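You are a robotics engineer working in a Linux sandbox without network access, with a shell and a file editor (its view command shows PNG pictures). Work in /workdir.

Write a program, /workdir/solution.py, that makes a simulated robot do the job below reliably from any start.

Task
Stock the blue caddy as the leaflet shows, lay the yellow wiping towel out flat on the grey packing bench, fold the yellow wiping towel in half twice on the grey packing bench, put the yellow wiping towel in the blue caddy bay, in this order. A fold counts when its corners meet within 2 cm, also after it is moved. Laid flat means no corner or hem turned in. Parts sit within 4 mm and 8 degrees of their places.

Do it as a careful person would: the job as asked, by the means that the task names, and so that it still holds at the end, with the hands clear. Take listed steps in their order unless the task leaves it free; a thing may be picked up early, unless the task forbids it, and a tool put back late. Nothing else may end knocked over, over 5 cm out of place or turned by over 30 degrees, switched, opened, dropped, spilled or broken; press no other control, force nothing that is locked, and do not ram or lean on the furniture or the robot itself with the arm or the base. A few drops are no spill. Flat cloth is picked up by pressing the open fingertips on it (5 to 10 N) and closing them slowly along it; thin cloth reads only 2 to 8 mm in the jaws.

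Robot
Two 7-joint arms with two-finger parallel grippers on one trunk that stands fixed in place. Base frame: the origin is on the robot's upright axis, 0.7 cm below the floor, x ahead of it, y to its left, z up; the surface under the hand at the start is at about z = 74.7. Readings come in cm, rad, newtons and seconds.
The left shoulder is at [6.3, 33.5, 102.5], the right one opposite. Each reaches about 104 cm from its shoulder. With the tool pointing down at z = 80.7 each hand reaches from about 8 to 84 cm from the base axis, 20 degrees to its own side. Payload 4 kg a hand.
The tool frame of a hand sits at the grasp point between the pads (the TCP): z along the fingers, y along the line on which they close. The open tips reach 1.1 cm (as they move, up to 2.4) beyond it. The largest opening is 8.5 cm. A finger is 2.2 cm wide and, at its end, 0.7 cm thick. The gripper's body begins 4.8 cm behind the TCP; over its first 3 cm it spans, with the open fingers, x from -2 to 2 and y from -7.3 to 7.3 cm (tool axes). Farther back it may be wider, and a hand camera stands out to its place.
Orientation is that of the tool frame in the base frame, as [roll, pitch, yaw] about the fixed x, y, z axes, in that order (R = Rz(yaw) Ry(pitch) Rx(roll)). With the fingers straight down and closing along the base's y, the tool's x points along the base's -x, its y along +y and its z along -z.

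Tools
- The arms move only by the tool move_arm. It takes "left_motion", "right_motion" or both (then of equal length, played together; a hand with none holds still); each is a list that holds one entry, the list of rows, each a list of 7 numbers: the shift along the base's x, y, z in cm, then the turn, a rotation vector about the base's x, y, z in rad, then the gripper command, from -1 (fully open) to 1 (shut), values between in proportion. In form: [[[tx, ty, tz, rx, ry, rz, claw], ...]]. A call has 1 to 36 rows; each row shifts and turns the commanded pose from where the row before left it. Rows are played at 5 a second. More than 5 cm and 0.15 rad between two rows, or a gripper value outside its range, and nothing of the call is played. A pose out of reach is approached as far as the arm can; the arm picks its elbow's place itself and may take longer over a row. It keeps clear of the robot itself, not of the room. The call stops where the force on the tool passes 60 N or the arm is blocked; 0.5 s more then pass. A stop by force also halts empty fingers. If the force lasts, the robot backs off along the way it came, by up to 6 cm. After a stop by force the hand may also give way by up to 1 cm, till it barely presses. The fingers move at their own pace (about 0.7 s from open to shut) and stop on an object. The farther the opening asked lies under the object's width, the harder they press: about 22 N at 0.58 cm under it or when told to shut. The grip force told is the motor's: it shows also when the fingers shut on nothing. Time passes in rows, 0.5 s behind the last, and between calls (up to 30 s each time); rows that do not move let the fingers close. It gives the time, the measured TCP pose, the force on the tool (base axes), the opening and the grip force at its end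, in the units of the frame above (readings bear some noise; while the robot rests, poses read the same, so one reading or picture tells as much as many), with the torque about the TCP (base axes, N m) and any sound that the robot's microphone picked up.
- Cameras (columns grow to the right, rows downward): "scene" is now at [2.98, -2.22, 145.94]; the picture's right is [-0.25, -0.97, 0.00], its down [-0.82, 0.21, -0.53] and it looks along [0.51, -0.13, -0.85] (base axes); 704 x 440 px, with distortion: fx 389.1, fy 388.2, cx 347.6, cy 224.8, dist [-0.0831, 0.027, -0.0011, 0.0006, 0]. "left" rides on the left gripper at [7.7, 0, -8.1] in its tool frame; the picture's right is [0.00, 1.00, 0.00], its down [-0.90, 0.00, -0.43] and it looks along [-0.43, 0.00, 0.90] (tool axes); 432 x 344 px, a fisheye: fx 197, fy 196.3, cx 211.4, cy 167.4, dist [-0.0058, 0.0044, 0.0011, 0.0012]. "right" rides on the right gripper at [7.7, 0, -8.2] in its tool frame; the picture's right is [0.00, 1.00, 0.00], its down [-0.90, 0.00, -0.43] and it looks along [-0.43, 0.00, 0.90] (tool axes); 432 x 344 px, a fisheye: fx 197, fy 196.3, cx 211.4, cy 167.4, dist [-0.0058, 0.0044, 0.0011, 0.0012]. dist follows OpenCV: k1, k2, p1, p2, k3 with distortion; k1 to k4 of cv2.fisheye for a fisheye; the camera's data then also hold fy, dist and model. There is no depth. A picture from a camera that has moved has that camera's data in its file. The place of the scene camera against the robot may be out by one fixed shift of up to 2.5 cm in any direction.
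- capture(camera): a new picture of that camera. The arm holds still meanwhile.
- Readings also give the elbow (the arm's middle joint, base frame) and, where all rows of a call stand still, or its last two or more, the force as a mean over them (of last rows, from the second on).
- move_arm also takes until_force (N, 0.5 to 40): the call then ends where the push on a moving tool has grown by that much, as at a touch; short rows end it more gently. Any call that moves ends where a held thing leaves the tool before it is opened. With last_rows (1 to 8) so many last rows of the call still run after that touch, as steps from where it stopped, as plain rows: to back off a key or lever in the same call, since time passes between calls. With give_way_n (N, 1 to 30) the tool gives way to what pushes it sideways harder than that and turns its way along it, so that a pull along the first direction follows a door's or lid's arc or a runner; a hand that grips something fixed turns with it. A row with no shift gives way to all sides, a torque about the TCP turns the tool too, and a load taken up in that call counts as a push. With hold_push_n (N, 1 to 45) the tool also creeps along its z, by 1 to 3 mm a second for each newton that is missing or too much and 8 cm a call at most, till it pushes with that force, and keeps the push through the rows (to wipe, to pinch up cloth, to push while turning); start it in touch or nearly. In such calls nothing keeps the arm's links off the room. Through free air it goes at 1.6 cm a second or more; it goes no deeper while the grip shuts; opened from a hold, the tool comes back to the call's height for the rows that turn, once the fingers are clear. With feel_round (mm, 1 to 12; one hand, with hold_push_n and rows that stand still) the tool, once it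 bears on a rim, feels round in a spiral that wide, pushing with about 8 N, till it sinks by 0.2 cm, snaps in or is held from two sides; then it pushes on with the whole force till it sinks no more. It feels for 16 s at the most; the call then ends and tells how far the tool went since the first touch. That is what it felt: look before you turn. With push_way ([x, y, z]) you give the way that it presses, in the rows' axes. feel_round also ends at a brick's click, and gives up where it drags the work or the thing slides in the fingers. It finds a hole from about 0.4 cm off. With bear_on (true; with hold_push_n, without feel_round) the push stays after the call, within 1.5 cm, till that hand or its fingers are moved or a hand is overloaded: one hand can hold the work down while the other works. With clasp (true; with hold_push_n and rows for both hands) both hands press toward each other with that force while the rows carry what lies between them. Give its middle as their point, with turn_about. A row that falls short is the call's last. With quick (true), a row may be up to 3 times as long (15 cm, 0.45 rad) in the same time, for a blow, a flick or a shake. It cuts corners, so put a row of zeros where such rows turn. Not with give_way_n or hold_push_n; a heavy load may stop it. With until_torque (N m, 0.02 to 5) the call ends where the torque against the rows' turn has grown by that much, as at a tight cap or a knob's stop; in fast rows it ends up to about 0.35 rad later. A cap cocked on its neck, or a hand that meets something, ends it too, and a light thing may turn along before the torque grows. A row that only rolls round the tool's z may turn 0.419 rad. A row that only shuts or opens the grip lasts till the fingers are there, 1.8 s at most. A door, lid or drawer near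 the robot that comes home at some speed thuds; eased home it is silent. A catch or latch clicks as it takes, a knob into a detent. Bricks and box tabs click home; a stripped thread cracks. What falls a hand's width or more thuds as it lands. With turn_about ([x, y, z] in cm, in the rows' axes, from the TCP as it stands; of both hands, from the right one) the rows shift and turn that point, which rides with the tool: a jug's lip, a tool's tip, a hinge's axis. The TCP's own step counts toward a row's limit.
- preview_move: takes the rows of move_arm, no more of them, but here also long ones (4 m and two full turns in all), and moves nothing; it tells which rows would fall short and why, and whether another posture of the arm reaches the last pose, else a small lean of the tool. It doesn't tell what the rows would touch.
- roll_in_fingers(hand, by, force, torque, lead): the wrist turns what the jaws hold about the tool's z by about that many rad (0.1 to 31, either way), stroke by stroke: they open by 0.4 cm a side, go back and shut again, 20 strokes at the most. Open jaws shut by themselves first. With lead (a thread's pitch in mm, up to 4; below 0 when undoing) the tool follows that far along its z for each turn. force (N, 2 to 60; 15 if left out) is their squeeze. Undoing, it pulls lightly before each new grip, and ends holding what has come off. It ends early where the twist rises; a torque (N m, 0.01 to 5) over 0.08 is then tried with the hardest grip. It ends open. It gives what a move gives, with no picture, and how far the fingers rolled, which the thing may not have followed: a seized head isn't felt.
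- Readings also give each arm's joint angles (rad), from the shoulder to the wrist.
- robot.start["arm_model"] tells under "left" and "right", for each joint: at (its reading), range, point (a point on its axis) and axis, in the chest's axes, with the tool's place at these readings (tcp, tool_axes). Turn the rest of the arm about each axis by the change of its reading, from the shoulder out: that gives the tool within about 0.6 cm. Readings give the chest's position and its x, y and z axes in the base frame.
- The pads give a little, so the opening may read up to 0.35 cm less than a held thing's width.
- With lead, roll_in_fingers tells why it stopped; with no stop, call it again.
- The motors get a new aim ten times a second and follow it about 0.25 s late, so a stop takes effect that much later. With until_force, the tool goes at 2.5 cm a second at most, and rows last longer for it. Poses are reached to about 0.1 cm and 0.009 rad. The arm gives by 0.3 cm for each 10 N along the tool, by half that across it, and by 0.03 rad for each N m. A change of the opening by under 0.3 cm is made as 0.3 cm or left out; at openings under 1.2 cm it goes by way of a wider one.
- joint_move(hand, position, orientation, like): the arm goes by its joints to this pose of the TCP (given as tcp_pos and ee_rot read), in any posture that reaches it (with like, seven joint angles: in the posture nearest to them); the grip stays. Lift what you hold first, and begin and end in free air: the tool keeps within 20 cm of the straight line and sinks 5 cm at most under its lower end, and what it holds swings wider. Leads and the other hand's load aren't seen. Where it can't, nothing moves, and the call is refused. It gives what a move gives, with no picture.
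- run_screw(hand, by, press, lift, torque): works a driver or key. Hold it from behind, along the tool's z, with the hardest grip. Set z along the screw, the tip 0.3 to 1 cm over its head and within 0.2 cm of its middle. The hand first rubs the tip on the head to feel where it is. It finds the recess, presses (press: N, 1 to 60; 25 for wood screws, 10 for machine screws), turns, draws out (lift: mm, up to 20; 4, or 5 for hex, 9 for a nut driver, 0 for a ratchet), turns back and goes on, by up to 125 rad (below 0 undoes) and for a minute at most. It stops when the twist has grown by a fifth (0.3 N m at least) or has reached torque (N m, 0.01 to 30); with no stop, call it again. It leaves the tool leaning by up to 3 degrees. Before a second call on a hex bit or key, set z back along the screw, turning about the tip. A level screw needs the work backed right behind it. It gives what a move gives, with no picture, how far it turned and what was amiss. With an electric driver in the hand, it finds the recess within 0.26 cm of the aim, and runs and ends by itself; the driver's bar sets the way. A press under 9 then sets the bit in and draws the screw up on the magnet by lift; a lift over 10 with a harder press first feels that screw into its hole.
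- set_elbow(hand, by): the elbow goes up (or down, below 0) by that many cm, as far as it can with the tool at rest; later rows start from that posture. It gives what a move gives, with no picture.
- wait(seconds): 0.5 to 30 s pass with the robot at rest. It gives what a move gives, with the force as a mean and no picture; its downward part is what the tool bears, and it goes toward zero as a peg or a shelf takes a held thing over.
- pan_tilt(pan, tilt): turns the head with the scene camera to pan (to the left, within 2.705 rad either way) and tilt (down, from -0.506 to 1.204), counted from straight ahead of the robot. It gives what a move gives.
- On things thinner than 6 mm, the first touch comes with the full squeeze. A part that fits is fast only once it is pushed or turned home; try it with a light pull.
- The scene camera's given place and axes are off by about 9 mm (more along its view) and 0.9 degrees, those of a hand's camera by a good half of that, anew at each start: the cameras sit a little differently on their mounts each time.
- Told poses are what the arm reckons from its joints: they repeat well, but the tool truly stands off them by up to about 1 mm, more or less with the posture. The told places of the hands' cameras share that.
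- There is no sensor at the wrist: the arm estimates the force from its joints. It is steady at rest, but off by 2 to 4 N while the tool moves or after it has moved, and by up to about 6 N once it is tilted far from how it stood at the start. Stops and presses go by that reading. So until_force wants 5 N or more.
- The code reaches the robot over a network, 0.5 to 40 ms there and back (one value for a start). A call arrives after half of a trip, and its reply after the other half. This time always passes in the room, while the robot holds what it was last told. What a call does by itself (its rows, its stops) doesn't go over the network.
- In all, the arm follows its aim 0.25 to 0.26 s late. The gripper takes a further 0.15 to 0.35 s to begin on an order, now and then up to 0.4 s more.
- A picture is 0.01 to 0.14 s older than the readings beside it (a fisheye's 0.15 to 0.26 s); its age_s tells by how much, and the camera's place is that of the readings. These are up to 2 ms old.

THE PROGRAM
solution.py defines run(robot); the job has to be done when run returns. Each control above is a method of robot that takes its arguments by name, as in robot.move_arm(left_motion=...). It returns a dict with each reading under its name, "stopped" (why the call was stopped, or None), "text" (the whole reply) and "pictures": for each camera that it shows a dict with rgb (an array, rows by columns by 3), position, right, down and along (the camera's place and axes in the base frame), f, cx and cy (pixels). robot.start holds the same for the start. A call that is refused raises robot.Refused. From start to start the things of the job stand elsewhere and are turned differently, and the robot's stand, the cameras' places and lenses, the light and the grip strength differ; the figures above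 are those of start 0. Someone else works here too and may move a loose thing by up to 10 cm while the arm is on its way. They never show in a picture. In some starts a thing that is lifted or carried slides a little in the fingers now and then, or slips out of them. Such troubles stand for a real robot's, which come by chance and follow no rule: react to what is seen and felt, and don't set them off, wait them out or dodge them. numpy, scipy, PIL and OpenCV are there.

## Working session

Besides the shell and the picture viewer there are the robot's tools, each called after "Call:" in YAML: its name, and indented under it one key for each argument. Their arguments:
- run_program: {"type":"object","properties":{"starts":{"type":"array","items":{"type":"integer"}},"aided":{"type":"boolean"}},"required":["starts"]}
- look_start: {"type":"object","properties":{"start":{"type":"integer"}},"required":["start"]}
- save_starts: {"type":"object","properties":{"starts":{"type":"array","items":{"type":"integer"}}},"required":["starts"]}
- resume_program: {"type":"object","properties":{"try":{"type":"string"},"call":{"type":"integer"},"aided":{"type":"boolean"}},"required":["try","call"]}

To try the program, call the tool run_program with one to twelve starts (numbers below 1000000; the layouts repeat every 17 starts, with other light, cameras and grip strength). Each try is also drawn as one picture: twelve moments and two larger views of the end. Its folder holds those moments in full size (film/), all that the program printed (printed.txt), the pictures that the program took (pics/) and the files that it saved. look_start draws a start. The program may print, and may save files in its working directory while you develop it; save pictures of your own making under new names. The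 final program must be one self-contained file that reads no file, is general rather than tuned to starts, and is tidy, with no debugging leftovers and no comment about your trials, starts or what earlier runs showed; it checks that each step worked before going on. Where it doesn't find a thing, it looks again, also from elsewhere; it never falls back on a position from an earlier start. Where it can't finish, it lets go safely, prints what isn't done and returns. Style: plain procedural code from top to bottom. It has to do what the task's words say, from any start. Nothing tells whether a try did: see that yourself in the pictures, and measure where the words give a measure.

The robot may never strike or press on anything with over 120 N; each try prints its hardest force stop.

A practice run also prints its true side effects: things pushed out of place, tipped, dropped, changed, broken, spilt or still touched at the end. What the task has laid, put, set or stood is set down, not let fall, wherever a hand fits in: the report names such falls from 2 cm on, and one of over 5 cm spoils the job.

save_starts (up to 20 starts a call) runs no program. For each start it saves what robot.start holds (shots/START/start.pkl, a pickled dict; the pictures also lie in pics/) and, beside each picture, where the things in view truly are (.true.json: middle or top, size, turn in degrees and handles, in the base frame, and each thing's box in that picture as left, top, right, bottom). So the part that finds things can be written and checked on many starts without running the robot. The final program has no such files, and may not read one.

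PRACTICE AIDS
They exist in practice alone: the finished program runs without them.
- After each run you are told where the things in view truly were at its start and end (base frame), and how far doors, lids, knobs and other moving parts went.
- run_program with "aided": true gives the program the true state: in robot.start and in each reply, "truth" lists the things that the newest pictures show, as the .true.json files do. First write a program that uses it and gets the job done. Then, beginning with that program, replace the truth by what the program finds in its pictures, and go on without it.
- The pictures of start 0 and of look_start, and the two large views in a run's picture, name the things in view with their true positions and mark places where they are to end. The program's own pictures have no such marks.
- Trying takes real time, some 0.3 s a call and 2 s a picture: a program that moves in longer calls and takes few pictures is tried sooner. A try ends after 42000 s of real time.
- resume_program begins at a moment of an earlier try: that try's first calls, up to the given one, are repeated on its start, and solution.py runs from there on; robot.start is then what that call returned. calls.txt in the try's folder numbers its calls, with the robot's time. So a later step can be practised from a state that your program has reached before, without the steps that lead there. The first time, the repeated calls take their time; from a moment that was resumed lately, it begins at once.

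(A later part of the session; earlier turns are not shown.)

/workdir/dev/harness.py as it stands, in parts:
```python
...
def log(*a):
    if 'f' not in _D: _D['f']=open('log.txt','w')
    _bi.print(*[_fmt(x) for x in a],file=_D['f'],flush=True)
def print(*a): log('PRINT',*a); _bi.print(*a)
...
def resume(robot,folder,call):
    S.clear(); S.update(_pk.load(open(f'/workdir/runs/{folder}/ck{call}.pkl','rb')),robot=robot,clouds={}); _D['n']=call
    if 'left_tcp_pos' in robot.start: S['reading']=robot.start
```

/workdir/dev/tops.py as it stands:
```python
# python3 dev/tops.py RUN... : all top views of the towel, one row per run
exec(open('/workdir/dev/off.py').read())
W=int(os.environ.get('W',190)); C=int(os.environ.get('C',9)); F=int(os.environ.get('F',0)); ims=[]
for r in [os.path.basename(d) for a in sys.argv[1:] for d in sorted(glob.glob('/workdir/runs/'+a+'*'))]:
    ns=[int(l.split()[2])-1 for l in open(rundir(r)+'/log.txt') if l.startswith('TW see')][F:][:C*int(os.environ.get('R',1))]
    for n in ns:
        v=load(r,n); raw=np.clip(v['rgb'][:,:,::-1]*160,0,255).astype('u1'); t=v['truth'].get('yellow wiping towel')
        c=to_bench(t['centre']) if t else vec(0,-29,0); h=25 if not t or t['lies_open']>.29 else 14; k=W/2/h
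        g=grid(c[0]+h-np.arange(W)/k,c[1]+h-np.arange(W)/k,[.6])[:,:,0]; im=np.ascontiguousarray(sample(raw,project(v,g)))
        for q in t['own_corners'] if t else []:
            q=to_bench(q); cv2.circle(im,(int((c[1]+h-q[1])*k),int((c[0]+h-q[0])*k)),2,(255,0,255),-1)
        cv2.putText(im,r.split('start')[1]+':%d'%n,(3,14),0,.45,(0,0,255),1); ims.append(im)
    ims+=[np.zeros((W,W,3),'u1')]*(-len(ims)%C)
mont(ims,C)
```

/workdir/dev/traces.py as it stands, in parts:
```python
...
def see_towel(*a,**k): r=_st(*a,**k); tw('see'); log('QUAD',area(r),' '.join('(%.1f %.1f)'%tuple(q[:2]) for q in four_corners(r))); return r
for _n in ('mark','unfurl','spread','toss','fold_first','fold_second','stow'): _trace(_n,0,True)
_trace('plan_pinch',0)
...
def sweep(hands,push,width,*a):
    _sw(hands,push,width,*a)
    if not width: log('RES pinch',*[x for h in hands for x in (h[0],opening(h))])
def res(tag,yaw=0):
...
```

Call:
run_program:
  starts: [20,21,22,23,24,25,26,27,28,30,31,32]
  aided: true

```text
start 20: the program ran to its end; ended at 800 s after 252 calls; force stops 0; side effects: none; picture: runs/047_start20/film.png
truly, at the start (base frame, cm): soda wash bottle middle [68.0, 30.7, 80.4], turned -103.0 degrees; top-up water bottle middle [66.4, 23.3, 81.4], turned -103.0 degrees; terminal grease tub middle [60.2, 32.5, 77.3], turned -103.0 degrees; bulb hydrometer middle [84.1, 19.1, 81.3], turned -19.0 degrees; spare fuse tube middle [52.4, 34.3, 78.0], turned -103.0 degrees; plus post adapter middle [38.4, 35.1, 76.5], turned 122.0 degrees; minus post adapter middle [66.2, 36.5, 76.5], turned -153.0 degrees; terminal brush middle [43.0, 28.6, 78.9], turned -103.0 degrees; yellow wiping towel middle [46.0, -16.9, 76.0], its own corners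 [[43.5, -20.2, 74.4], [36.4, -13.5, 74.4], [44.5, -7.8, 76.3], [52.2, -30.4, 74.4]], 30% lying open; grey packing bench top [62.1, -31.9, 74.1], turned -103.0 degrees; blue caddy bay top [45.9, 9.8, 74.6], turned -103.0 degrees; supplies stand middle [55.5, 29.7, 75.1], turned -103.0 degrees; blue call-out caddy middle [51.3, 8.6, 75.9], turned -103.0 degrees; blue work t-shirt middle [39.5, -48.7, 78.2], its own corners (two of the hem, then the upper outer ends) [[46.7, -36.4, 74.3], [41.2, -49.1, 74.2], [33.9, -38.6, 74.4], [48.7, -43.6, 74.2]], the middle of its top edge [35.6, -62.1, 75.0], 13% lying open
truly, at the end (base frame, cm): soda wash bottle middle [68.0, 30.7, 80.4], turned -103.0 degrees; top-up water bottle middle [66.4, 23.3, 81.4], turned -103.0 degrees; terminal grease tub middle [60.2, 32.5, 77.3], turned -103.0 degrees; bulb hydrometer middle [84.1, 19.1, 81.3], turned -19.0 degrees; spare fuse tube middle [52.4, 34.3, 78.0], turned -103.0 degrees; plus post adapter middle [38.4, 35.1, 76.5], turned 122.0 degrees; minus post adapter middle [66.2, 36.5, 76.5], turned -153.0 degrees; terminal brush middle [43.0, 28.6, 78.9], turned -103.0 degrees; yellow wiping towel middle [51.4, -15.0, 74.8], its own corners [[32.9, 0.8, 75.3], [64.9, -7.2, 74.4], [57.1, -38.6, 75.1], [63.3, -6.8, 75.0]], 52% lying open; grey packing bench top [62.1, -31.9, 74.1], turned -103.0 degrees; blue caddy bay top [45.9, 9.8, 74.6], turned -103.0 degrees; supplies stand middle [55.5, 29.7, 75.1], turned -103.0 degrees; blue work t-shirt middle [39.4, -48.6, 78.1], its own corners (two of the hem, then the upper outer ends) [[46.7, -36.4, 74.3], [41.2, -49.1, 74.2], [33.8, -38.6, 74.2], [48.7, -43.6, 74.2]], the middle of its top edge [35.6, -62.1, 75.0], 13% lying open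; blue call-out caddy middle [51.3, 8.6, 75.9], turned -103.0 degrees
towel: the towel cannot be reached there; looking again
towel: the towel cannot be reached there; looking again
towel: the towel cannot be reached there; looking again
towel: the towel cannot be reached there; looking again
towel: the towel cannot be reached there; looking again
towel: the towel cannot be reached there; looking again
towel: the towel cannot be reached there; looking again
towel: the towel cannot be reached there; looking again
towel: the towel cannot be reached there; looking again
towel: the towel cannot be reached there; looking again
CRASH Trouble('the towel does not come to lie flat')

start 21: the program ran to its end; ended at 646 s after 223 calls; force stops 0; side effects: wiping towel is still touched; picture: runs/047_start21/film.png
truly, at the start (base frame, cm): soda wash bottle middle [62.4, 48.5, 80.4], turned -87.0 degrees; top-up water bottle middle [62.8, 40.9, 81.4], turned -87.0 degrees; terminal grease tub middle [54.4, 48.0, 77.4], turned -87.0 degrees; bulb hydrometer middle [54.8, 40.4, 81.9], turned -87.0 degrees; spare fuse tube middle [46.4, 47.6, 78.0], turned -87.0 degrees; plus post adapter middle [73.7, 35.5, 76.6], turned 34.0 degrees; minus post adapter middle [31.5, 40.0, 76.6], turned 2.0 degrees; terminal brush middle [38.8, 39.5, 79.0], turned -87.0 degrees; yellow wiping towel middle [54.7, -3.1, 76.1], its own corners [[53.2, -7.1, 74.5], [44.5, -2.6, 74.5], [50.6, 5.2, 76.4], [64.5, -14.3, 74.5]], 30% lying open; grey packing bench top [74.4, -12.9, 74.2], turned -86.0 degrees; blue caddy bay top [46.8, 22.4, 74.7], turned -86.0 degrees; supplies stand middle [50.6, 44.0, 75.1], turned -87.0 degrees; blue call-out caddy middle [52.3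, 22.8, 76.0], turned -86.0 degrees; blue work t-shirt middle [57.6, -35.5, 78.3], its own corners (two of the hem, then the upper outer ends) [[61.0, -21.6, 74.4], [59.5, -35.4, 74.3], [49.4, -27.5, 74.4], [65.0, -28.0, 74.3]], the middle of its top edge [57.8, -49.4, 75.1], 13% lying open
truly, at the end (base frame, cm): soda wash bottle middle [62.4, 48.5, 80.4], turned -87.0 degrees; top-up water bottle middle [62.8, 40.9, 81.4], turned -87.0 degrees; terminal grease tub middle [54.4, 48.0, 77.4], turned -87.0 degrees; bulb hydrometer middle [54.8, 40.4, 81.9], turned -87.0 degrees; spare fuse tube middle [46.4, 47.6, 78.0], turned -87.0 degrees; plus post adapter middle [73.7, 35.5, 76.6], turned 34.0 degrees; minus post adapter middle [31.5, 40.0, 76.6], turned 2.0 degrees; terminal brush middle [38.8, 39.5, 79.0], turned -87.0 degrees; yellow wiping towel middle [53.3, -6.3, 74.5], its own corners [[69.5, 11.1, 74.4], [36.4, 9.9, 74.5], [37.9, -23.6, 74.5], [71.4, -22.2, 74.4]], 100% lying open; grey packing bench top [74.4, -12.9, 74.2], turned -86.0 degrees; blue caddy bay top [46.8, 22.4, 74.7], turned -86.0 degrees; blue call-out caddy middle [52.3, 22.8, 76.0], turned -86.0 degrees; blue work t-shirt middle [57.5, -35.4, 78.2], its own corners (two of the hem, then the upper outer ends) [[60.6, -22.2, 74.4], [59.4, -35.4, 74.3], [49.4, -27.5, 74.4], [65.0, -28.0, 74.3]], the middle of its top edge [57.8, -49.4, 75.1], 13% lying open; supplies stand middle [50.6, 44.0, 75.1], turned -87.0 degrees; call-out leaflet middle [100.8, 35.3, 87.5], turned -86.0 degrees
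CRASH RuntimeError('dev limit')

start 22: the program ran to its end; ended at 599 s after 246 calls; force stops 0; side effects: wiping towel is still touched; picture: runs/047_start22/film.png
truly, at the start (base frame, cm): soda wash bottle middle [75.1, 48.1, 79.0], turned -31.0 degrees; top-up water bottle middle [63.2, 50.7, 80.5], turned -77.0 degrees; terminal grease tub middle [53.7, 56.3, 76.4], turned -77.0 degrees; bulb hydrometer middle [70.4, 63.5, 80.4], turned 100.0 degrees; spare fuse tube middle [34.7, 43.6, 76.6], turned -173.0 degrees; plus post adapter middle [47.6, 47.1, 76.1], turned -77.0 degrees; minus post adapter middle [38.1, 52.7, 76.1], turned -77.0 degrees; terminal brush middle [32.7, 51.7, 77.5], turned -46.0 degrees; yellow wiping towel middle [62.3, 5.6, 75.1], its own corners [[61.5, 1.5, 73.5], [52.2, 4.5, 73.5], [57.0, 13.2, 75.5], [73.8, -3.9, 73.5]], 30% lying open; grey packing bench top [83.3, -1.0, 73.2], turned -77.0 degrees; blue caddy bay top [50.6, 29.6, 73.7], turned -77.0 degrees; supplies stand middle [50.6, 51.7, 74.2], turned -77.0 degrees; blue call-out caddy middle [55.9, 30.8, 75.0], turned -77.0 degrees
truly, at the end (base frame, cm): soda wash bottle middle [75.1, 48.1, 79.0], turned -31.0 degrees; top-up water bottle middle [63.2, 50.7, 80.5], turned -77.0 degrees; terminal grease tub middle [53.7, 56.3, 76.4], turned -77.0 degrees; bulb hydrometer middle [70.4, 63.5, 80.4], turned 100.0 degrees; spare fuse tube middle [34.7, 43.6, 76.6], turned -173.0 degrees; plus post adapter middle [47.6, 47.1, 76.1], turned -77.0 degrees; minus post adapter middle [38.1, 52.7, 76.1], turned -77.0 degrees; terminal brush middle [32.7, 51.7, 77.5], turned -46.0 degrees; yellow wiping towel middle [78.7, 1.1, 94.0],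 its own corners [[81.8, 4.0, 83.7], [86.0, -16.6, 102.3], [79.6, -0.6, 77.1], [79.6, 16.6, 96.1]], 28% lying open; grey packing bench top [83.3, -1.0, 73.2], turned -77.0 degrees; blue caddy bay top [50.6, 29.6, 73.7], turned -77.0 degrees; blue work t-shirt middle [70.0, -25.7, 77.2], its own corners (two of the hem, then the upper outer ends) [[69.4, -9.0, 73.4], [72.0, -25.5, 73.4], [60.8, -19.2, 73.5], [76.3, -17.3, 73.3]], the middle of its top edge [72.5, -39.6, 74.1], 14% lying open; blue call-out caddy middle [55.9, 30.8, 75.0], turned -77.0 degrees
towel: the left hand pinched 0.69 cm of towel; looking again
towel: the left hand pinched 0.84 cm of towel; looking again
towel: the towel cannot be reached there; looking again
towel: the towel cannot be reached there; looking again
CRASH RuntimeError('dev limit')

start 23: the program ran to its end; ended at 522 s after 201 calls; force stops 0; side effects: wiping towel is still touched; picture: runs/047_start23/film.png
truly, at the start (base frame, cm): soda wash bottle middle [54.9, 60.2, 80.0], turned -82.0 degrees; top-up water bottle middle [56.0, 52.7, 81.0], turned -82.0 degrees; terminal grease tub middle [73.5, 63.9, 76.5], turned -81.0 degrees; bulb hydrometer middle [47.4, 60.3, 81.5], turned -15.0 degrees; spare fuse tube middle [69.9, 46.6, 77.1], turned -4.0 degrees; plus post adapter middle [40.1, 50.4, 76.7], turned -82.0 degrees; minus post adapter middle [25.4, 52.8, 76.2], turned 109.0 degrees; terminal brush middle [26.8, 45.8, 78.1], turned 154.0 degrees; yellow wiping towel middle [51.2, 7.9, 75.7], its own corners [[50.0, 3.8, 74.1], [41.0, 7.7, 74.1], [46.6, 15.9, 76.0], [61.8, -2.6, 74.1]], 30% lying open; grey packing bench top [71.6, -0.5, 73.8], turned -82.0 degrees; blue caddy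 bay top [41.7, 32.8, 74.3], turned -82.0 degrees; supplies stand middle [43.5, 54.7, 74.7], turned -82.0 degrees; blue call-out caddy middle [47.0, 33.5, 75.6], turned -82.0 degrees; blue work t-shirt middle [56.3, -24.2, 77.9], its own corners (two of the hem, then the upper outer ends) [[58.8, -10.2, 74.0], [58.1, -24.0, 73.9], [47.6, -16.8, 74.1], [63.1, -16.2, 73.9]], the middle of its top edge [57.4, -38.1, 74.7], 13% lying open
truly, at the end (base frame, cm): soda wash bottle middle [54.9, 60.2, 80.0], turned -82.0 degrees; top-up water bottle middle [56.0, 52.7, 81.0], turned -82.0 degrees; terminal grease tub middle [73.5, 63.9, 76.5], turned -81.0 degrees; bulb hydrometer middle [47.4, 60.3, 81.5], turned -15.0 degrees; spare fuse tube middle [69.9, 46.6, 77.1], turned -4.0 degrees; plus post adapter middle [40.1, 50.4, 76.7], turned -82.0 degrees; minus post adapter middle [25.4, 52.8, 76.2], turned 109.0 degrees; terminal brush middle [26.8, 45.8, 78.1], turned 154.0 degrees; yellow wiping towel middle [44.4, -2.8, 74.5], its own corners [[41.1, -21.2, 75.3], [63.2, -11.6, 74.9], [48.6, 18.5, 74.1], [44.5, 7.7, 74.6]], 70% lying open; grey packing bench top [71.6, -0.5, 73.8], turned -82.0 degrees; blue caddy bay top [41.7, 32.8, 74.3], turned -82.0 degrees; blue work t-shirt middle [54.2, -24.0, 77.1], its own corners (two of the hem, then the upper outer ends) [[57.3, -10.1, 74.0], [57.8, -24.2, 74.2], [47.1, -17.0, 74.1], [63.1, -16.2, 73.9]], the middle of its top edge [57.4, -38.1, 74.7], 14% lying open; supplies stand middle [43.5, 54.7, 74.7], turned -82.0 degrees; blue call-out caddy middle [47.0, 33.5, 75.6], turned -82.0 degrees
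towel: the left hand pinched 1.23 cm of towel; looking again
towel: the towel cannot be reached there; looking again
CRASH RuntimeError('dev limit')

start 24: the program ran to its end; ended at 566 s after 213 calls; force stops 0; side effects: none; picture: runs/047_start24/film.png
truly, at the start (base frame, cm): soda wash bottle middle [60.0, 38.9, 79.5], turned -93.0 degrees; top-up water bottle middle [59.6, 31.3, 80.5], turned -93.0 degrees; terminal grease tub middle [76.1, 28.0, 75.9], turned -142.0 degrees; bulb hydrometer middle [52.5, 40.4, 80.9], turned -109.0 degrees; spare fuse tube middle [30.1, 39.0, 76.6], turned 70.0 degrees; plus post adapter middle [48.0, 44.7, 75.6], turned 176.0 degrees; minus post adapter middle [37.6, 44.8, 75.6], turned 48.0 degrees; terminal brush middle [35.6, 32.7, 78.0], turned -93.0 degrees; yellow wiping towel middle [46.1, -11.7, 75.1], its own corners [[44.2, -15.4, 73.5], [36.1, -9.9, 73.5], [43.2, -2.9, 75.5], [54.5, -24.0, 73.5]], 30% lying open; grey packing bench top [64.5, -23.9, 73.2], turned -93.0 degrees; blue caddy bay top [41.7, 14.6, 73.7], turned -93.0 degrees; supplies stand middle [47.8, 35.8, 74.2], turned -93.0 degrees; blue call-out caddy middle [47.1, 14.3, 75.0], turned -93.0 degrees; blue work t-shirt middle [44.9, -44.1, 77.3], its own corners (two of the hem, then the upper outer ends) [[50.0, -30.8, 73.4], [46.7, -44.3, 73.4], [37.8, -35.1, 73.5], [53.1, -37.6, 73.3]], the middle of its top edge [43.3, -58.0, 74.1], 13% lying open
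truly, at the end (base frame, cm): soda wash bottle middle [60.0, 38.9, 79.5], turned -93.0 degrees; top-up water bottle middle [59.6, 31.3, 80.5], turned -93.0 degrees; terminal grease tub middle [76.1, 28.0, 75.9], turned -142.0 degrees; bulb hydrometer middle [52.5, 40.4, 80.9], turned -109.0 degrees; spare fuse tube middle [30.1, 39.0, 76.6], turned 70.0 degrees; plus post adapter middle [48.0, 44.7, 75.6], turned 176.0 degrees; minus post adapter middle [37.6, 44.8, 75.6], turned 48.0 degrees; terminal brush middle [35.6, 32.7, 78.0], turned -93.0 degrees; yellow wiping towel middle [41.8, 14.5, 75.0], its own corners [[48.4, 6.9, 74.0], [49.1, 6.6, 74.5], [49.6, 4.9, 74.8], [49.1, 6.6, 75.8]], 26% lying open; grey packing bench top [64.5, -23.9, 73.2], turned -93.0 degrees; blue caddy bay top [41.7, 14.6, 73.7], turned -93.0 degrees; blue work t-shirt middle [44.8, -44.1, 77.3], its own corners (two of the hem, then the upper outer ends) [[48.2, -30.6, 73.4], [46.7, -44.3, 73.4], [37.7, -35.1, 73.3], [53.1, -37.6, 73.3]], the middle of its top edge [43.3, -58.0, 74.1], 13% lying open; supplies stand middle [47.8, 35.8, 74.2], turned -93.0 degrees; blue call-out caddy middle [47.1, 14.3, 75.0], turned -93.0 degrees

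start 25: the program ran to its end; ended at 413 s after 152 calls; force stops 0; side effects: none; picture: runs/047_start25/film.png
truly, at the start (base frame, cm): soda wash bottle middle [63.9, 48.8, 80.8], turned -86.0 degrees; top-up water bottle middle [64.4, 41.2, 81.8], turned -86.0 degrees; terminal grease tub middle [80.9, 45.9, 77.2], turned 164.0 degrees; bulb hydrometer middle [55.9, 47.0, 82.2], turned -61.0 degrees; spare fuse tube middle [55.7, 53.2, 77.9], turned -132.0 degrees; plus post adapter middle [35.9, 35.7, 76.9], turned -1.0 degrees; minus post adapter middle [72.6, 45.9, 76.9], turned -85.0 degrees; terminal brush middle [34.4, 47.5, 78.8], turned 51.0 degrees; yellow wiping towel middle [56.2, -3.1, 76.4], its own corners [[54.8, -7.0, 74.8], [46.0, -2.5, 74.8], [52.2, 5.2, 76.8], [66.0, -14.4, 74.8]], 30% lying open; grey packing bench top [75.9, -13.0, 74.5], turned -86.0 degrees; blue caddy bay top [48.6, 22.4, 75.0], turned -86.0 degrees; supplies stand middle [52.1, 44.2, 75.5], turned -86.0 degrees; blue call-out caddy middle [54.0, 22.8, 76.3], turned -86.0 degrees; blue work t-shirt middle [58.9, -35.5, 78.6], its own corners (two of the hem, then the upper outer ends) [[62.4, -21.7, 74.7], [60.7, -35.4, 74.7], [50.7, -27.4, 74.8], [66.3, -28.0, 74.6]], the middle of its top edge [59.0, -49.4, 75.4], 13% lying open
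truly, at the end (base frame, cm): soda wash bottle middle [63.9, 48.8, 80.8], turned -86.0 degrees; top-up water bottle middle [64.4, 41.2, 81.8], turned -86.0 degrees; terminal grease tub middle [80.9, 45.9, 77.2], turned 164.0 degrees; bulb hydrometer middle [55.9, 47.0, 82.2], turned -61.0 degrees; spare fuse tube middle [55.7, 53.2, 77.9], turned -132.0 degrees; plus post adapter middle [35.9, 35.7, 76.9], turned -1.0 degrees; terminal brush middle [34.4, 47.5, 78.8], turned 51.0 degrees; yellow wiping towel middle [48.5, 22.0, 76.3], its own corners [[56.1, 14.6, 75.3], [56.5, 15.4, 77.0], [57.1, 13.9, 76.7], [56.8, 14.4, 75.8]], 25% lying open; grey packing bench top [75.9, -13.0, 74.5], turned -86.0 degrees; blue caddy bay top [48.6, 22.4, 75.0], turned -86.0 degrees; supplies stand middle [52.1, 44.2, 75.5], turned -86.0 degrees; blue call-out caddy middle [54.0, 22.8, 76.3], turned -86.0 degrees; blue work t-shirt middle [58.9, -35.4, 78.6], its own corners (two of the hem, then the upper outer ends) [[60.5, -21.6, 74.7], [60.7, -35.4, 74.7], [50.7, -27.4, 74.7], [66.3, -28.0, 74.6]], the middle of its top edge [59.0, -49.4, 75.4], 13% lying open

start 26: the program ran to its end; ended at 567 s after 210 calls; force stops 0; side effects: none; picture: runs/047_start26/film.png
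truly, at the start (base frame, cm): soda wash bottle middle [77.8, 36.7, 80.7], turned -174.0 degrees; top-up water bottle middle [56.5, 43.9, 82.2], turned -90.0 degrees; terminal grease tub middle [48.4, 51.4, 78.1], turned -90.0 degrees; bulb hydrometer middle [73.3, 42.8, 82.1], turned 78.0 degrees; spare fuse tube middle [27.0, 55.9, 78.3], turned 176.0 degrees; plus post adapter middle [40.5, 43.7, 77.8], turned -90.0 degrees; minus post adapter middle [47.0, 56.5, 77.3], turned -132.0 degrees; terminal brush middle [26.0, 43.6, 79.2], turned 118.0 degrees; yellow wiping towel middle [45.8, 0.1, 76.8], its own corners [[44.1, -3.7, 75.2], [35.7, 1.2, 75.2], [42.3, 8.6, 77.2], [54.9, -11.7, 75.2]], 30% lying open; grey packing bench top [64.9, -10.9, 74.9], turned -90.0 degrees; blue caddy bay top [39.6, 26.0, 75.4], turned -90.0 degrees; supplies stand middle [44.4, 47.6, 75.9], turned -90.0 degrees; blue call-out caddy middle [45.1, 26.1, 76.7], turned -90.0 degrees; blue work t-shirt middle [46.7, -32.4, 79.0], its own corners (two of the hem, then the upper outer ends) [[50.9, -18.8, 75.1], [48.5, -32.4, 75.1], [39.0, -23.9, 75.2], [54.5, -25.4, 75.0]], the middle of its top edge [45.9, -46.3, 75.8], 13% lying open
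truly, at the end (base frame, cm): soda wash bottle middle [77.8, 36.7, 80.7], turned -174.0 degrees; top-up water bottle middle [56.5, 43.9, 82.2], turned -90.0 degrees; terminal grease tub middle [48.4, 51.4, 78.1], turned -90.0 degrees; bulb hydrometer middle [73.3, 42.8, 82.1], turned 78.0 degrees; spare fuse tube middle [27.0, 55.9, 78.3], turned 176.0 degrees; plus post adapter middle [40.5, 43.7, 77.8], turned -90.0 degrees; minus post adapter middle [47.0, 56.5, 77.3], turned -132.0 degrees; terminal brush middle [26.0, 43.6, 79.2], turned 118.0 degrees; yellow wiping towel middle [40.0, 25.7, 76.7], its own corners [[47.5, 18.1, 75.9], [48.3, 17.9, 76.8], [48.7, 17.8, 77.4], [48.0, 19.6, 78.4]], 26% lying open; grey packing bench top [64.9, -10.9, 74.9], turned -90.0 degrees; blue caddy bay top [39.6, 26.0, 75.4], turned -90.0 degrees; blue work t-shirt middle [46.6, -32.3, 79.0], its own corners (two of the hem, then the upper outer ends) [[49.4, -18.8, 75.9], [48.5, -32.4, 75.1], [39.0, -23.9, 75.2], [54.5, -25.4, 75.0]], the middle of its top edge [45.9, -46.3, 75.8], 13% lying open; supplies stand middle [44.4, 47.6, 75.9], turned -90.0 degrees; blue call-out caddy middle [45.1, 26.1, 76.7], turned -90.0 degrees; folded blue t-shirt middle [69.7, -63.1, 77.9], turned -88.0 degrees; folded blue t-shirt middle [71.4, -62.6, 75.8], turned -91.0 degrees

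start 27: the program ran to its end; ended at 680 s after 181 calls; force stops 0; side effects: none; picture: runs/047_start27/film.png
truly, at the start (base frame, cm): soda wash bottle middle [44.5, 72.1, 81.1], turned 62.0 degrees; top-up water bottle middle [55.6, 86.9, 81.6], turned 60.0 degrees; terminal grease tub middle [33.5, 74.6, 78.1], turned -59.0 degrees; bulb hydrometer middle [37.5, 68.1, 82.6], turned -59.0 degrees; spare fuse tube middle [26.7, 70.4, 78.7], turned -59.0 degrees; plus post adapter middle [58.2, 72.2, 77.3], turned 17.0 degrees; minus post adapter middle [18.0, 70.3, 77.3], turned 21.0 degrees; terminal brush middle [18.3, 56.6, 79.2], turned -132.0 degrees; yellow wiping towel middle [57.7, 29.2, 76.8], its own corners [[58.3, 25.1, 75.2], [48.5, 25.0, 75.2], [50.3, 34.7, 77.1], [71.6, 23.8, 75.2]], 30% lying open; grey packing bench top [79.8, 29.6, 74.9], turned -59.0 degrees; blue caddy bay top [39.1, 48.3, 75.4], turned -59.0 degrees; blue call-out caddy middle [43.7, 51.2, 76.7], turned -59.0 degrees; supplies stand middle [32.1, 69.2, 75.8], turned -59.0 degrees; blue work t-shirt middle [75.2, 1.9, 79.0], its own corners (two of the hem, then the upper outer ends) [[71.9, 15.7, 75.1], [76.8, 2.8, 75.0], [64.2, 5.2, 75.2], [78.3, 11.9, 75.0]], the middle of its top edge [81.7, -10.5, 75.8], 13% lying open
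truly, at the end (base frame, cm): soda wash bottle middle [44.5, 72.1, 81.1], turned 62.0 degrees; top-up water bottle middle [55.6, 86.9, 81.6], turned 60.0 degrees; terminal grease tub middle [33.5, 74.6, 78.1], turned -59.0 degrees; bulb hydrometer middle [37.5, 68.1, 82.6], turned -59.0 degrees; spare fuse tube middle [26.7, 70.4, 78.7], turned -59.0 degrees; plus post adapter middle [58.2, 72.2, 77.3], turned 17.0 degrees; minus post adapter middle [18.0, 70.3, 77.3], turned 21.0 degrees; terminal brush middle [18.3, 56.6, 79.2], turned -132.0 degrees; yellow wiping towel middle [56.7, 8.1, 76.5], its own corners [[60.6, -1.4, 76.4], [43.2, 22.3, 76.5], [58.8, -3.0, 79.0], [70.6, 8.8, 78.5]], 31% lying open; grey packing bench top [79.8, 29.6, 74.9], turned -59.0 degrees; blue caddy bay top [39.1, 48.3, 75.4], turned -59.0 degrees; supplies stand middle [32.1, 69.2, 75.8], turned -59.0 degrees; blue call-out caddy middle [43.7, 51.2, 76.7], turned -59.0 degrees
towel: the towel cannot be reached there; looking again
towel: the towel cannot be reached there; looking again
towel: the towel cannot be reached there; looking again
towel: the towel cannot be reached there; looking again
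towel: the towel cannot be reached there; looking again
towel: the towel cannot be reached there; looking again
towel: the towel cannot be reached there; looking again
towel: the towel cannot be reached there; looking again
towel: the towel cannot be reached there; looking again
towel: the towel cannot be reached there; looking again
towel: the towel cannot be reached there; looking again
towel: the towel cannot be reached there; looking again
CRASH Trouble('the towel does not come to lie flat')

start 28: the program ran to its end; ended at 656 s after 246 calls; force stops 0; side effects: wiping towel is still touched; picture: runs/047_start28/film.png
truly, at the start (base frame, cm): soda wash bottle middle [65.2, 55.4, 79.0], turned 165.0 degrees; top-up water bottle middle [75.6, 47.4, 80.0], turned -157.0 degrees; terminal grease tub middle [49.4, 51.3, 76.5], turned -78.0 degrees; bulb hydrometer middle [50.9, 43.8, 81.0], turned -78.0 degrees; spare fuse tube middle [41.5, 49.6, 77.1], turned -78.0 degrees; plus post adapter middle [33.6, 48.1, 76.2], turned -24.0 degrees; minus post adapter middle [29.5, 52.3, 75.7], turned -100.0 degrees; terminal brush middle [35.2, 40.6, 78.1], turned -78.0 degrees; yellow wiping towel middle [55.6, 0.5, 75.2], its own corners [[54.6, -3.5, 73.6], [45.4, -0.2, 73.6], [50.5, 8.3, 75.5], [66.7, -9.4, 73.6]], 30% lying open; grey packing bench top [76.3, -6.8, 73.3], turned -79.0 degrees; blue caddy bay top [44.8, 24.9, 73.8], turned -79.0 degrees; supplies stand middle [46.2, 46.7, 74.2], turned -78.0 degrees; blue call-out caddy middle [50.2, 26.0, 75.1], turned -79.0 degrees
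truly, at the end (base frame, cm): soda wash bottle middle [65.2, 55.4, 79.0], turned 165.0 degrees; top-up water bottle middle [75.6, 47.4, 80.0], turned -157.0 degrees; terminal grease tub middle [49.4, 51.3, 76.5], turned -78.0 degrees; bulb hydrometer middle [50.9, 43.8, 81.0], turned -78.0 degrees; spare fuse tube middle [41.5, 49.6, 77.1], turned -78.0 degrees; plus post adapter middle [33.6, 48.1, 76.2], turned -24.0 degrees; minus post adapter middle [29.5, 52.3, 75.7], turned -100.0 degrees; terminal brush middle [35.2, 40.6, 78.1], turned -78.0 degrees; yellow wiping towel middle [52.5, -6.7, 75.3], its own corners [[61.8, -4.6, 73.6], [60.2, 14.2, 73.6], [60.5, -9.5, 73.6], [44.7, -26.8, 78.4]], 46% lying open; grey packing bench top [76.3, -6.8, 73.3], turned -79.0 degrees; blue caddy bay top [44.8, 24.9, 73.8], turned -79.0 degrees; blue work t-shirt middle [61.4, -31.0, 77.0], its own corners (two of the hem, then the upper outer ends) [[63.5, -16.7, 73.5], [64.0, -31.0, 73.5], [53.0, -24.3, 73.5], [68.7, -22.9, 73.4]], the middle of its top edge [64.1, -45.1, 74.2], 13% lying open; blue call-out caddy middle [50.2, 26.0, 75.1], turned -79.0 degrees
towel: the left hand pinched 1.24 cm of towel; looking again
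towel: the left hand pinched 0.71 cm of towel; looking again
towel: the left hand pinched 0.68 cm of towel; looking again
CRASH RuntimeError('dev limit')

start 30: the program ran to its end; ended at 10 s after 3 calls; force stops 0; side effects: none; picture: runs/047_start30/film.png
truly, at the start (base frame, cm): soda wash bottle middle [96.1, -5.8, 80.2], turned -30.0 degrees; top-up water bottle middle [108.2, -8.5, 81.2], turned 10.0 degrees; terminal grease tub middle [87.0, 13.5, 77.6], turned -123.0 degrees; bulb hydrometer middle [82.8, 7.2, 82.1], turned -123.0 degrees; spare fuse tube middle [80.3, 17.9, 78.3], turned -123.0 degrees; plus post adapter middle [65.5, 21.2, 76.8], turned 120.0 degrees; minus post adapter middle [72.0, 28.2, 76.8], turned 151.0 degrees; terminal brush middle [69.5, 16.0, 79.2], turned -123.0 degrees; yellow wiping towel middle [56.3, -27.7, 76.3], its own corners [[52.8, -29.9, 74.7], [48.5, -21.1, 74.7], [58.1, -18.6, 76.7], [57.3, -42.6, 74.7]], 30% lying open; grey packing bench top [66.0, -47.4, 74.4], turned -123.0 degrees; blue caddy bay top [65.6, -2.7, 74.9], turned -123.0 degrees; supplies stand middle [81.6, 12.5, 75.4], turned -123.0 degrees; blue work t-shirt middle [38.9, -55.1, 78.5], its own corners (two of the hem, then the upper outer ends) [[50.0, -46.2, 74.6], [40.4, -56.2, 74.5], [37.3, -43.8, 74.7], [49.3, -53.6, 74.5]], the middle of its top edge [30.5, -66.3, 75.3], 13% lying open; blue call-out caddy middle [70.2, -5.7, 76.2], turned -123.0 degrees
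truly, at the end (base frame, cm): soda wash bottle middle [96.1, -5.8, 80.2], turned -30.0 degrees; top-up water bottle middle [108.2, -8.5, 81.2], turned 10.0 degrees; terminal grease tub middle [87.0, 13.5, 77.6], turned -123.0 degrees; bulb hydrometer middle [82.8, 7.2, 82.1], turned -123.0 degrees; spare fuse tube middle [80.3, 17.9, 78.3], turned -123.0 degrees; plus post adapter middle [65.5, 21.2, 76.8], turned 120.0 degrees; minus post adapter middle [72.0, 28.2, 76.8], turned 151.0 degrees; terminal brush middle [69.5, 16.0, 79.2], turned -123.0 degrees; yellow wiping towel middle [56.3, -27.7, 76.3], its own corners [[52.8, -29.9, 74.7], [48.5, -21.1, 74.7], [58.1, -18.6, 76.7], [57.3, -42.6, 74.7]], 30% lying open; grey packing bench top [66.0, -47.4, 74.4], turned -123.0 degrees; blue caddy bay top [65.6, -2.7, 74.9], turned -123.0 degrees; blue call-out caddy middle [70.2, -5.7, 76.2], turned -123.0 degrees; supplies stand middle [81.6, 12.5, 75.4], turned -123.0 degrees; blue work t-shirt middle [38.9, -55.1, 78.5], its own corners (two of the hem, then the upper outer ends) [[50.0, -46.2, 74.6], [40.4, -56.2, 74.5], [37.3, -43.8, 74.7], [49.3, -53.6, 74.5]], the middle of its top edge [30.5, -66.3, 75.3], 13% lying open
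CRASH Trouble('a pose was out of reach')

start 31: the program ran to its end; ended at 568 s after 212 calls; force stops 0; side effects: none; picture: runs/047_start31/film.png
truly, at the start (base frame, cm): soda wash bottle middle [59.4, 48.3, 79.5], turned 140.0 degrees; top-up water bottle middle [67.5, 47.2, 80.5], turned 36.0 degrees; terminal grease tub middle [42.8, 51.0, 77.0], turned -82.0 degrees; bulb hydrometer middle [43.9, 43.5, 81.5], turned -82.0 degrees; spare fuse tube middle [34.9, 49.9, 77.6], turned -82.0 degrees; plus post adapter middle [22.3, 47.8, 76.2], turned -115.0 degrees; minus post adapter middle [35.8, 55.2, 76.2], turned -167.0 degrees; terminal brush middle [21.5, 37.9, 78.1], turned 39.0 degrees; yellow wiping towel middle [47.0, -0.2, 75.7], its own corners [[45.9, -4.2, 74.1], [36.8, -0.4, 74.1], [42.4, 7.8, 76.0], [57.6, -10.7, 74.1]], 30% lying open; grey packing bench top [67.4, -8.6, 73.8], turned -82.0 degrees; blue caddy bay top [37.5, 24.7, 74.3], turned -82.0 degrees; supplies stand middle [39.4, 46.7, 74.7], turned -82.0 degrees; blue call-out caddy middle [42.9, 25.5, 75.6], turned -82.0 degrees; blue work t-shirt middle [52.2, -32.2, 77.9], its own corners (two of the hem, then the upper outer ends) [[54.6, -18.2, 73.9], [54.0, -32.0, 73.9], [43.4, -24.8, 74.0], [59.0, -24.3, 73.9]], the middle of its top edge [53.3, -46.1, 74.7], 13% lying open
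truly, at the end (base frame, cm): soda wash bottle middle [59.4, 48.3, 79.5], turned 140.0 degrees; top-up water bottle middle [67.5, 47.2, 80.5], turned 36.0 degrees; terminal grease tub middle [42.8, 51.0, 77.0], turned -82.0 degrees; bulb hydrometer middle [43.9, 43.5, 81.5], turned -82.0 degrees; spare fuse tube middle [34.9, 49.9, 77.6], turned -82.0 degrees; plus post adapter middle [22.3, 47.8, 76.2], turned -115.0 degrees; minus post adapter middle [35.8, 55.2, 76.2], turned -167.0 degrees; terminal brush middle [21.5, 37.9, 78.1], turned 39.0 degrees; yellow wiping towel middle [36.9, 24.4, 75.5], its own corners [[45.0, 16.6, 74.6], [45.3, 16.8, 75.2], [45.5, 16.1, 76.2], [44.3, 19.0, 77.8]], 26% lying open; grey packing bench top [67.4, -8.6, 73.8], turned -82.0 degrees; blue caddy bay top [37.5, 24.7, 74.3], turned -82.0 degrees; blue work t-shirt middle [52.1, -32.2, 77.9], its own corners (two of the hem, then the upper outer ends) [[53.2, -18.3, 74.2], [54.0, -32.0, 73.9], [43.4, -24.8, 73.9], [59.0, -24.3, 73.9]], the middle of its top edge [53.3, -46.1, 74.7], 13% lying open; supplies stand middle [39.4, 46.7, 74.7], turned -82.0 degrees; blue call-out caddy middle [42.9, 25.5, 75.6], turned -82.0 degrees

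start 32: the program ran to its end; ended at 649 s after 266 calls; force stops 0; side effects: wiping towel is still touched; picture: runs/047_start32/film.png
truly, at the start (base frame, cm): soda wash bottle middle [89.5, 31.2, 78.8], turned -5.0 degrees; top-up water bottle middle [71.9, 26.2, 80.3], turned -98.0 degrees; terminal grease tub middle [65.0, 34.8, 76.3], turned -98.0 degrees; bulb hydrometer middle [64.0, 27.2, 80.8], turned -98.0 degrees; spare fuse tube middle [46.5, 42.1, 76.4], turned 99.0 degrees; plus post adapter middle [84.5, 33.8, 75.5], turned 145.0 degrees; minus post adapter middle [42.5, 34.7, 75.5], turned 12.0 degrees; terminal brush middle [42.0, 27.8, 77.4], turned -98.0 degrees; yellow wiping towel middle [55.2, -15.7, 75.0], its own corners [[53.0, -19.2, 73.3], [45.3, -13.1, 73.3], [52.9, -6.7, 75.3], [62.5, -28.6, 73.3]], 30% lying open; grey packing bench top [72.5, -29.3, 73.1], turned -98.0 degrees; blue caddy bay top [52.7, 10.9, 73.6], turned -98.0 degrees; supplies stand middle [60.5, 31.5, 74.0], turned -98.0 degrees; blue call-out caddy middle [58.2, 10.2, 74.9], turned -98.0 degrees
truly, at the end (base frame, cm): soda wash bottle middle [89.5, 31.2, 78.8], turned -5.0 degrees; top-up water bottle middle [71.9, 26.2, 80.3], turned -98.0 degrees; terminal grease tub middle [65.0, 34.8, 76.3], turned -98.0 degrees; bulb hydrometer middle [64.0, 27.2, 80.8], turned -98.0 degrees; spare fuse tube middle [46.5, 42.1, 76.4], turned 99.0 degrees; plus post adapter middle [84.5, 33.8, 75.5], turned 145.0 degrees; yellow wiping towel middle [43.6, -26.4, 74.0], its own corners [[37.8, -40.9, 74.3], [58.7, -33.3, 73.3], [45.4, -3.5, 73.5], [49.9, -30.6, 74.8]], 53% lying open; grey packing bench top [72.5, -29.3, 73.1],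 turned -98.0 degrees; blue caddy bay top [52.7, 10.9, 73.6], turned -98.0 degrees; blue work t-shirt middle [49.6, -47.2, 76.4], its own corners (two of the hem, then the upper outer ends) [[57.7, -34.8, 73.2], [52.9, -48.4, 73.4], [44.5, -38.5, 73.3], [60.2, -42.1, 73.2]], the middle of its top edge [48.8, -61.6, 74.0], 14% lying open; blue call-out caddy middle [58.2, 10.2, 74.9], turned -98.0 degrees
towel: the left hand pinched 0.70 cm of towel; looking again
towel: the left hand pinched 0.94 cm of towel; looking again
towel: the left hand pinched 0.00 cm of towel; looking again
towel: the left hand pinched 1.13 cm of towel; looking again
CRASH RuntimeError('dev limit')
```

```bash
cd /workdir; cat > dev/sum.py <<'P'
# python3 dev/sum.py RUN : one compact story per start
import sys,glob,re
for d in sorted(sum([glob.glob('/workdir/runs/'+a+'*') for a in sys.argv[1:]],[])):
    out=[]; t=''
    for l in open(d+'/log.txt'):
        l=l.strip(); m=re.search(r' t(\d+) ',l); t=m.group(1) if m else t
        if l.startswith('>>'): w=l.split(); out.append({'unfurl':'U','spread':'S','fold_first':'F1','fold_second':'F2','stow':'ST'}.get(w[1],w[2][:3])+'@'+w[-1])
        elif l.startswith('RES pinch'): out.append(''.join(l.split()[2:]).replace('0.','.'))
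        elif l.startswith('TW see'): out.append('[%s:%s]'%(l.split()[2],l.split('open ')[1][2:4]))
        elif l.startswith('RES'): out.append(l[4:].replace('dict','').replace('0.','.'))
        elif l.startswith('PRINT'): out.append('"'+l[6:].replace('towel: ','').replace('; looking again','').replace('the ','')[:34]+'"')
        elif l.startswith('!!') and 'TROUBLE' not in l: out.append(l[:70])
        elif re.match(r'\w*(Error|Trouble)',l.split('.')[-1]): out.append(l[:60])
    print(d.split('start')[1]+':',' '.join(out),'t'+t)
P
python3 dev/sum.py 047
```

```text
20: (skew=3,wz=2.4,stip=.7,deep=3.8) [14:30] U@32 r.40 [17:37] l.88 [20:55] l.44 [23:70] U@91 r.56 [26:41] l.52 [29:56] "towel cannot be reached there" [31:56] U@135 r.56 [34:41] l.44 [37:49] l.36 [40:52] U@194 "towel cannot be reached there" [42:52] U@201 "towel cannot be reached there" [44:52] U@208 "towel cannot be reached there" [46:52] U@215 "towel cannot be reached there" [48:52] U@222 "towel cannot be reached there" [50:52] U@229 "towel cannot be reached there" [52:52] U@236 "towel cannot be reached there" [54:52] U@243 "towel cannot be reached there" [56:52] U@250 "towel cannot be reached there" !! CRASH Traceback (most recent call last): File "solution.py", line 2 t800
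21: (skew=9,wz=2.1,stip=.7,deep=4.4) [14:30] U@32 r.40 [17:39] l1.08 [20:48] l.43 [23:70] U@90 r.40 [26:43] l.43 [29:43] l.40 [32:99] S@148 l.47r.61 [35:98] S@176 l.43r.43 [38:98] S@204 l.40r.40 !! CRASH (hands, 4, width, True) ~~~~~^^^^^^^^^^^^^^^^^^^^^^^ File "so t646
22: (skew=9,wz=2.1,stip=0,deep=3.8) [14:30] U@32 r.60 [17:53] l.93 [20:57] l.69 "left hand pinched 0.69 cm of towel" [23:56] U@84 r.45 [26:44] l.45 [29:47] l.84 "left hand pinched 0.84 cm of towel" [32:46] U@137 r.81 [35:44] l1.11 [38:51] "towel cannot be reached there" [40:52] U@179 r.45 [43:44] l.75 [46:38] "towel cannot be reached there" [48:39] U@221 r.45 [51:52] l.60 !! CRASH le "solution.py", line 1590, in carry glide({hand: track_pose t599
23: (skew=6,wz=2.4,stip=0,deep=3.8) [14:30] U@32 r.73 [17:38] l.63 [20:48] l.56 [23:53] U@91 r.45 [26:50] l1.23 "left hand pinched 1.23 cm of towel" [29:35] U@128 r1.19 [32:34] l.77 [35:41] "towel cannot be reached there" [37:44] U@170 r.49 [40:44] l.32 !! CRASH '(%.1f %.1f)'%tuple(q[:2]) for q in four_corners(r))); return t522
24: (skew=6,wz=2.1,stip=.7,deep=3.8) [14:30] U@32 r.45 [17:36] l.80 [20:49] l.38 [23:74] U@91 r.45 [26:42] l.67 [29:47] l.38 [32:98] F1@151 l.45r.61 [35:50] f1 far (.3 .4) near (.2 1.2) F2@173 l.83r.93 [38:28] f2 x(.2 2.6 1.1) y(.4 1.0 -.0) z(.3 .9 1.2 2.0) GAP 2.8 ST@194 l.90 [41:26] st x(.3 1.9 .3) y(.7 1.3 .7) z(.8 1.3 1.6 2.6) GAP 2.3 t566
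25: (skew=3,wz=2.1,stip=.7,deep=3.2) [14:30] U@32 r.43 [17:52] l1.00 [20:50] l.43 [23:98] F1@90 l.76r.43 [26:51] f1 far (.0 .5) near (-.1 .9) F2@112 l.89r1.20 [29:27] f2 x(.1 1.3 -.4) y(.5 .7 .3) z(.4 1.0 1.9 2.2) GAP 1.7 ST@133 l.89 [32:25] st x(.2 .8 -.8) y(.7 .9 .5) z(.9 1.4 2.3 2.6) GAP 1.6 t413
26: (skew=9,wz=2.4,stip=0,deep=4.4) [14:30] U@32 r.44 [17:39] !! NOTE 54 stopped in row 6 (left hand): the held thing left the tool; l.92 [20:49] l.44 [23:71] U@90 r.64 [26:49] l.80 [29:48] l.60 [32:98] F1@148 l.60r.60 [35:51] f1 far (.4 .8) near (.7 .2) F2@170 l1.00r.88 [38:27] f2 x(.6 1.8 .4) y(.9 1.2 .3) z(.4 1.1 1.9 3.2) GAP 2.2 ST@191 l1.08 [41:26] st x(.2 .3 -1.5) y(.8 1.2 .5) z(1.1 2.0 2.6 3.6) GAP 1.9 t567
27: (skew=3,wz=2.1,stip=0,deep=4.4) [14:30] U@32 r.63 [17:37] !! NOTE 53 stopped in row 5 (left hand): the held thing left the tool; l1.05 [20:44] "towel cannot be reached there" [22:44] U@74 r.88 [25:28] l.80 [28:30] "towel cannot be reached there" [30:31] U@116 "towel cannot be reached there" [32:31] U@123 "towel cannot be reached there" [34:31] U@130 "towel cannot be reached there" [36:31] U@137 "towel cannot be reached there" [38:31] U@144 "towel cannot be reached there" [40:31] U@151 "towel cannot be reached there" [42:31] U@158 "towel cannot be reached there" [44:31] U@165 "towel cannot be reached there" [46:31] U@172 "towel cannot be reached there" [48:31] U@179 "towel cannot be reached there" !! CRASH Traceback (most recent call last): File "solution.py", line 2 t680
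28: (skew=6,wz=2.1,stip=0,deep=3.2) [14:30] U@32 r.44 [17:39] l1.24 "left hand pinched 1.24 cm of towel" [20:30] U@69 r.80 [23:37] l.92 [26:44] l.53 [29:66] U@128 r.44 [32:43] l.88 [35:42] l.71 "left hand pinched 0.71 cm of towel" [38:43] U@180 r.88 [41:52] l.44 [44:47] l.68 "left hand pinched 0.68 cm of towel" [47:46] U@233 r.53 !! CRASH ^ File "solution.py", line 1428, in see_towel found = outline t656
30: (skew=6,wz=2.4,stip=.7,deep=4.4) !! NOTE 3 left hand out of reach, approached as far as the arm can: ro !! CRASH Traceback (most recent call last): File "solution.py", line 2 t10
31: (skew=3,wz=2.4,stip=0,deep=3.2) [14:30] U@32 r.41 [17:38] l.93 [20:46] l.43 [23:76] U@91 r.64 [26:41] l.67 [29:46] l.41 [32:99] F1@150 l.41r.41 [35:50] f1 far (-.2 .5) near (-.2 .8) F2@172 l.87r.93 [38:27] f2 x(-.2 1.5 -1.2) y(.5 1.2 -.1) z(.4 .9 2.0 3.6) GAP 3.0 ST@193 l.93 [41:26] st x(-.2 .6 -2.5) y(.3 .4 -.4) z(.9 1.5 2.5 4.1) GAP 3.1 t568
32: (skew=9,wz=2.4,stip=.7,deep=3.2) [14:30] U@32 r.43 [17:42] l.90 [20:51] l.70 "left hand pinched 0.70 cm of towel" [23:50] S@85 l.94r.43 "left hand pinched 0.94 cm of towel" [26:50] U@107 r.47 [29:43] l.97 [32:50] l.43 [35:71] U@166 !! NOTE 173 stopped in row 6 (right hand): the held thing left the too r.47 [38:39] l.00 "left hand pinched 0.00 cm of towel" [41:28] S@204 l1.13r.47 "left hand pinched 1.13 cm of towel" [44:27] U@226 r.70 [47:40] l.62 [50:53] !! CRASH le "solution.py", line 1982, in sweep _sw(hands,push,width,*a t649
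```

```bash
cd /workdir
rm -f v/a.png; F=0 C=8 W=185 python3 dev/tops.py 047_start20 047_start21 047_start24 047_start25 047_start31 047_start23
```

```text
(no output)
```

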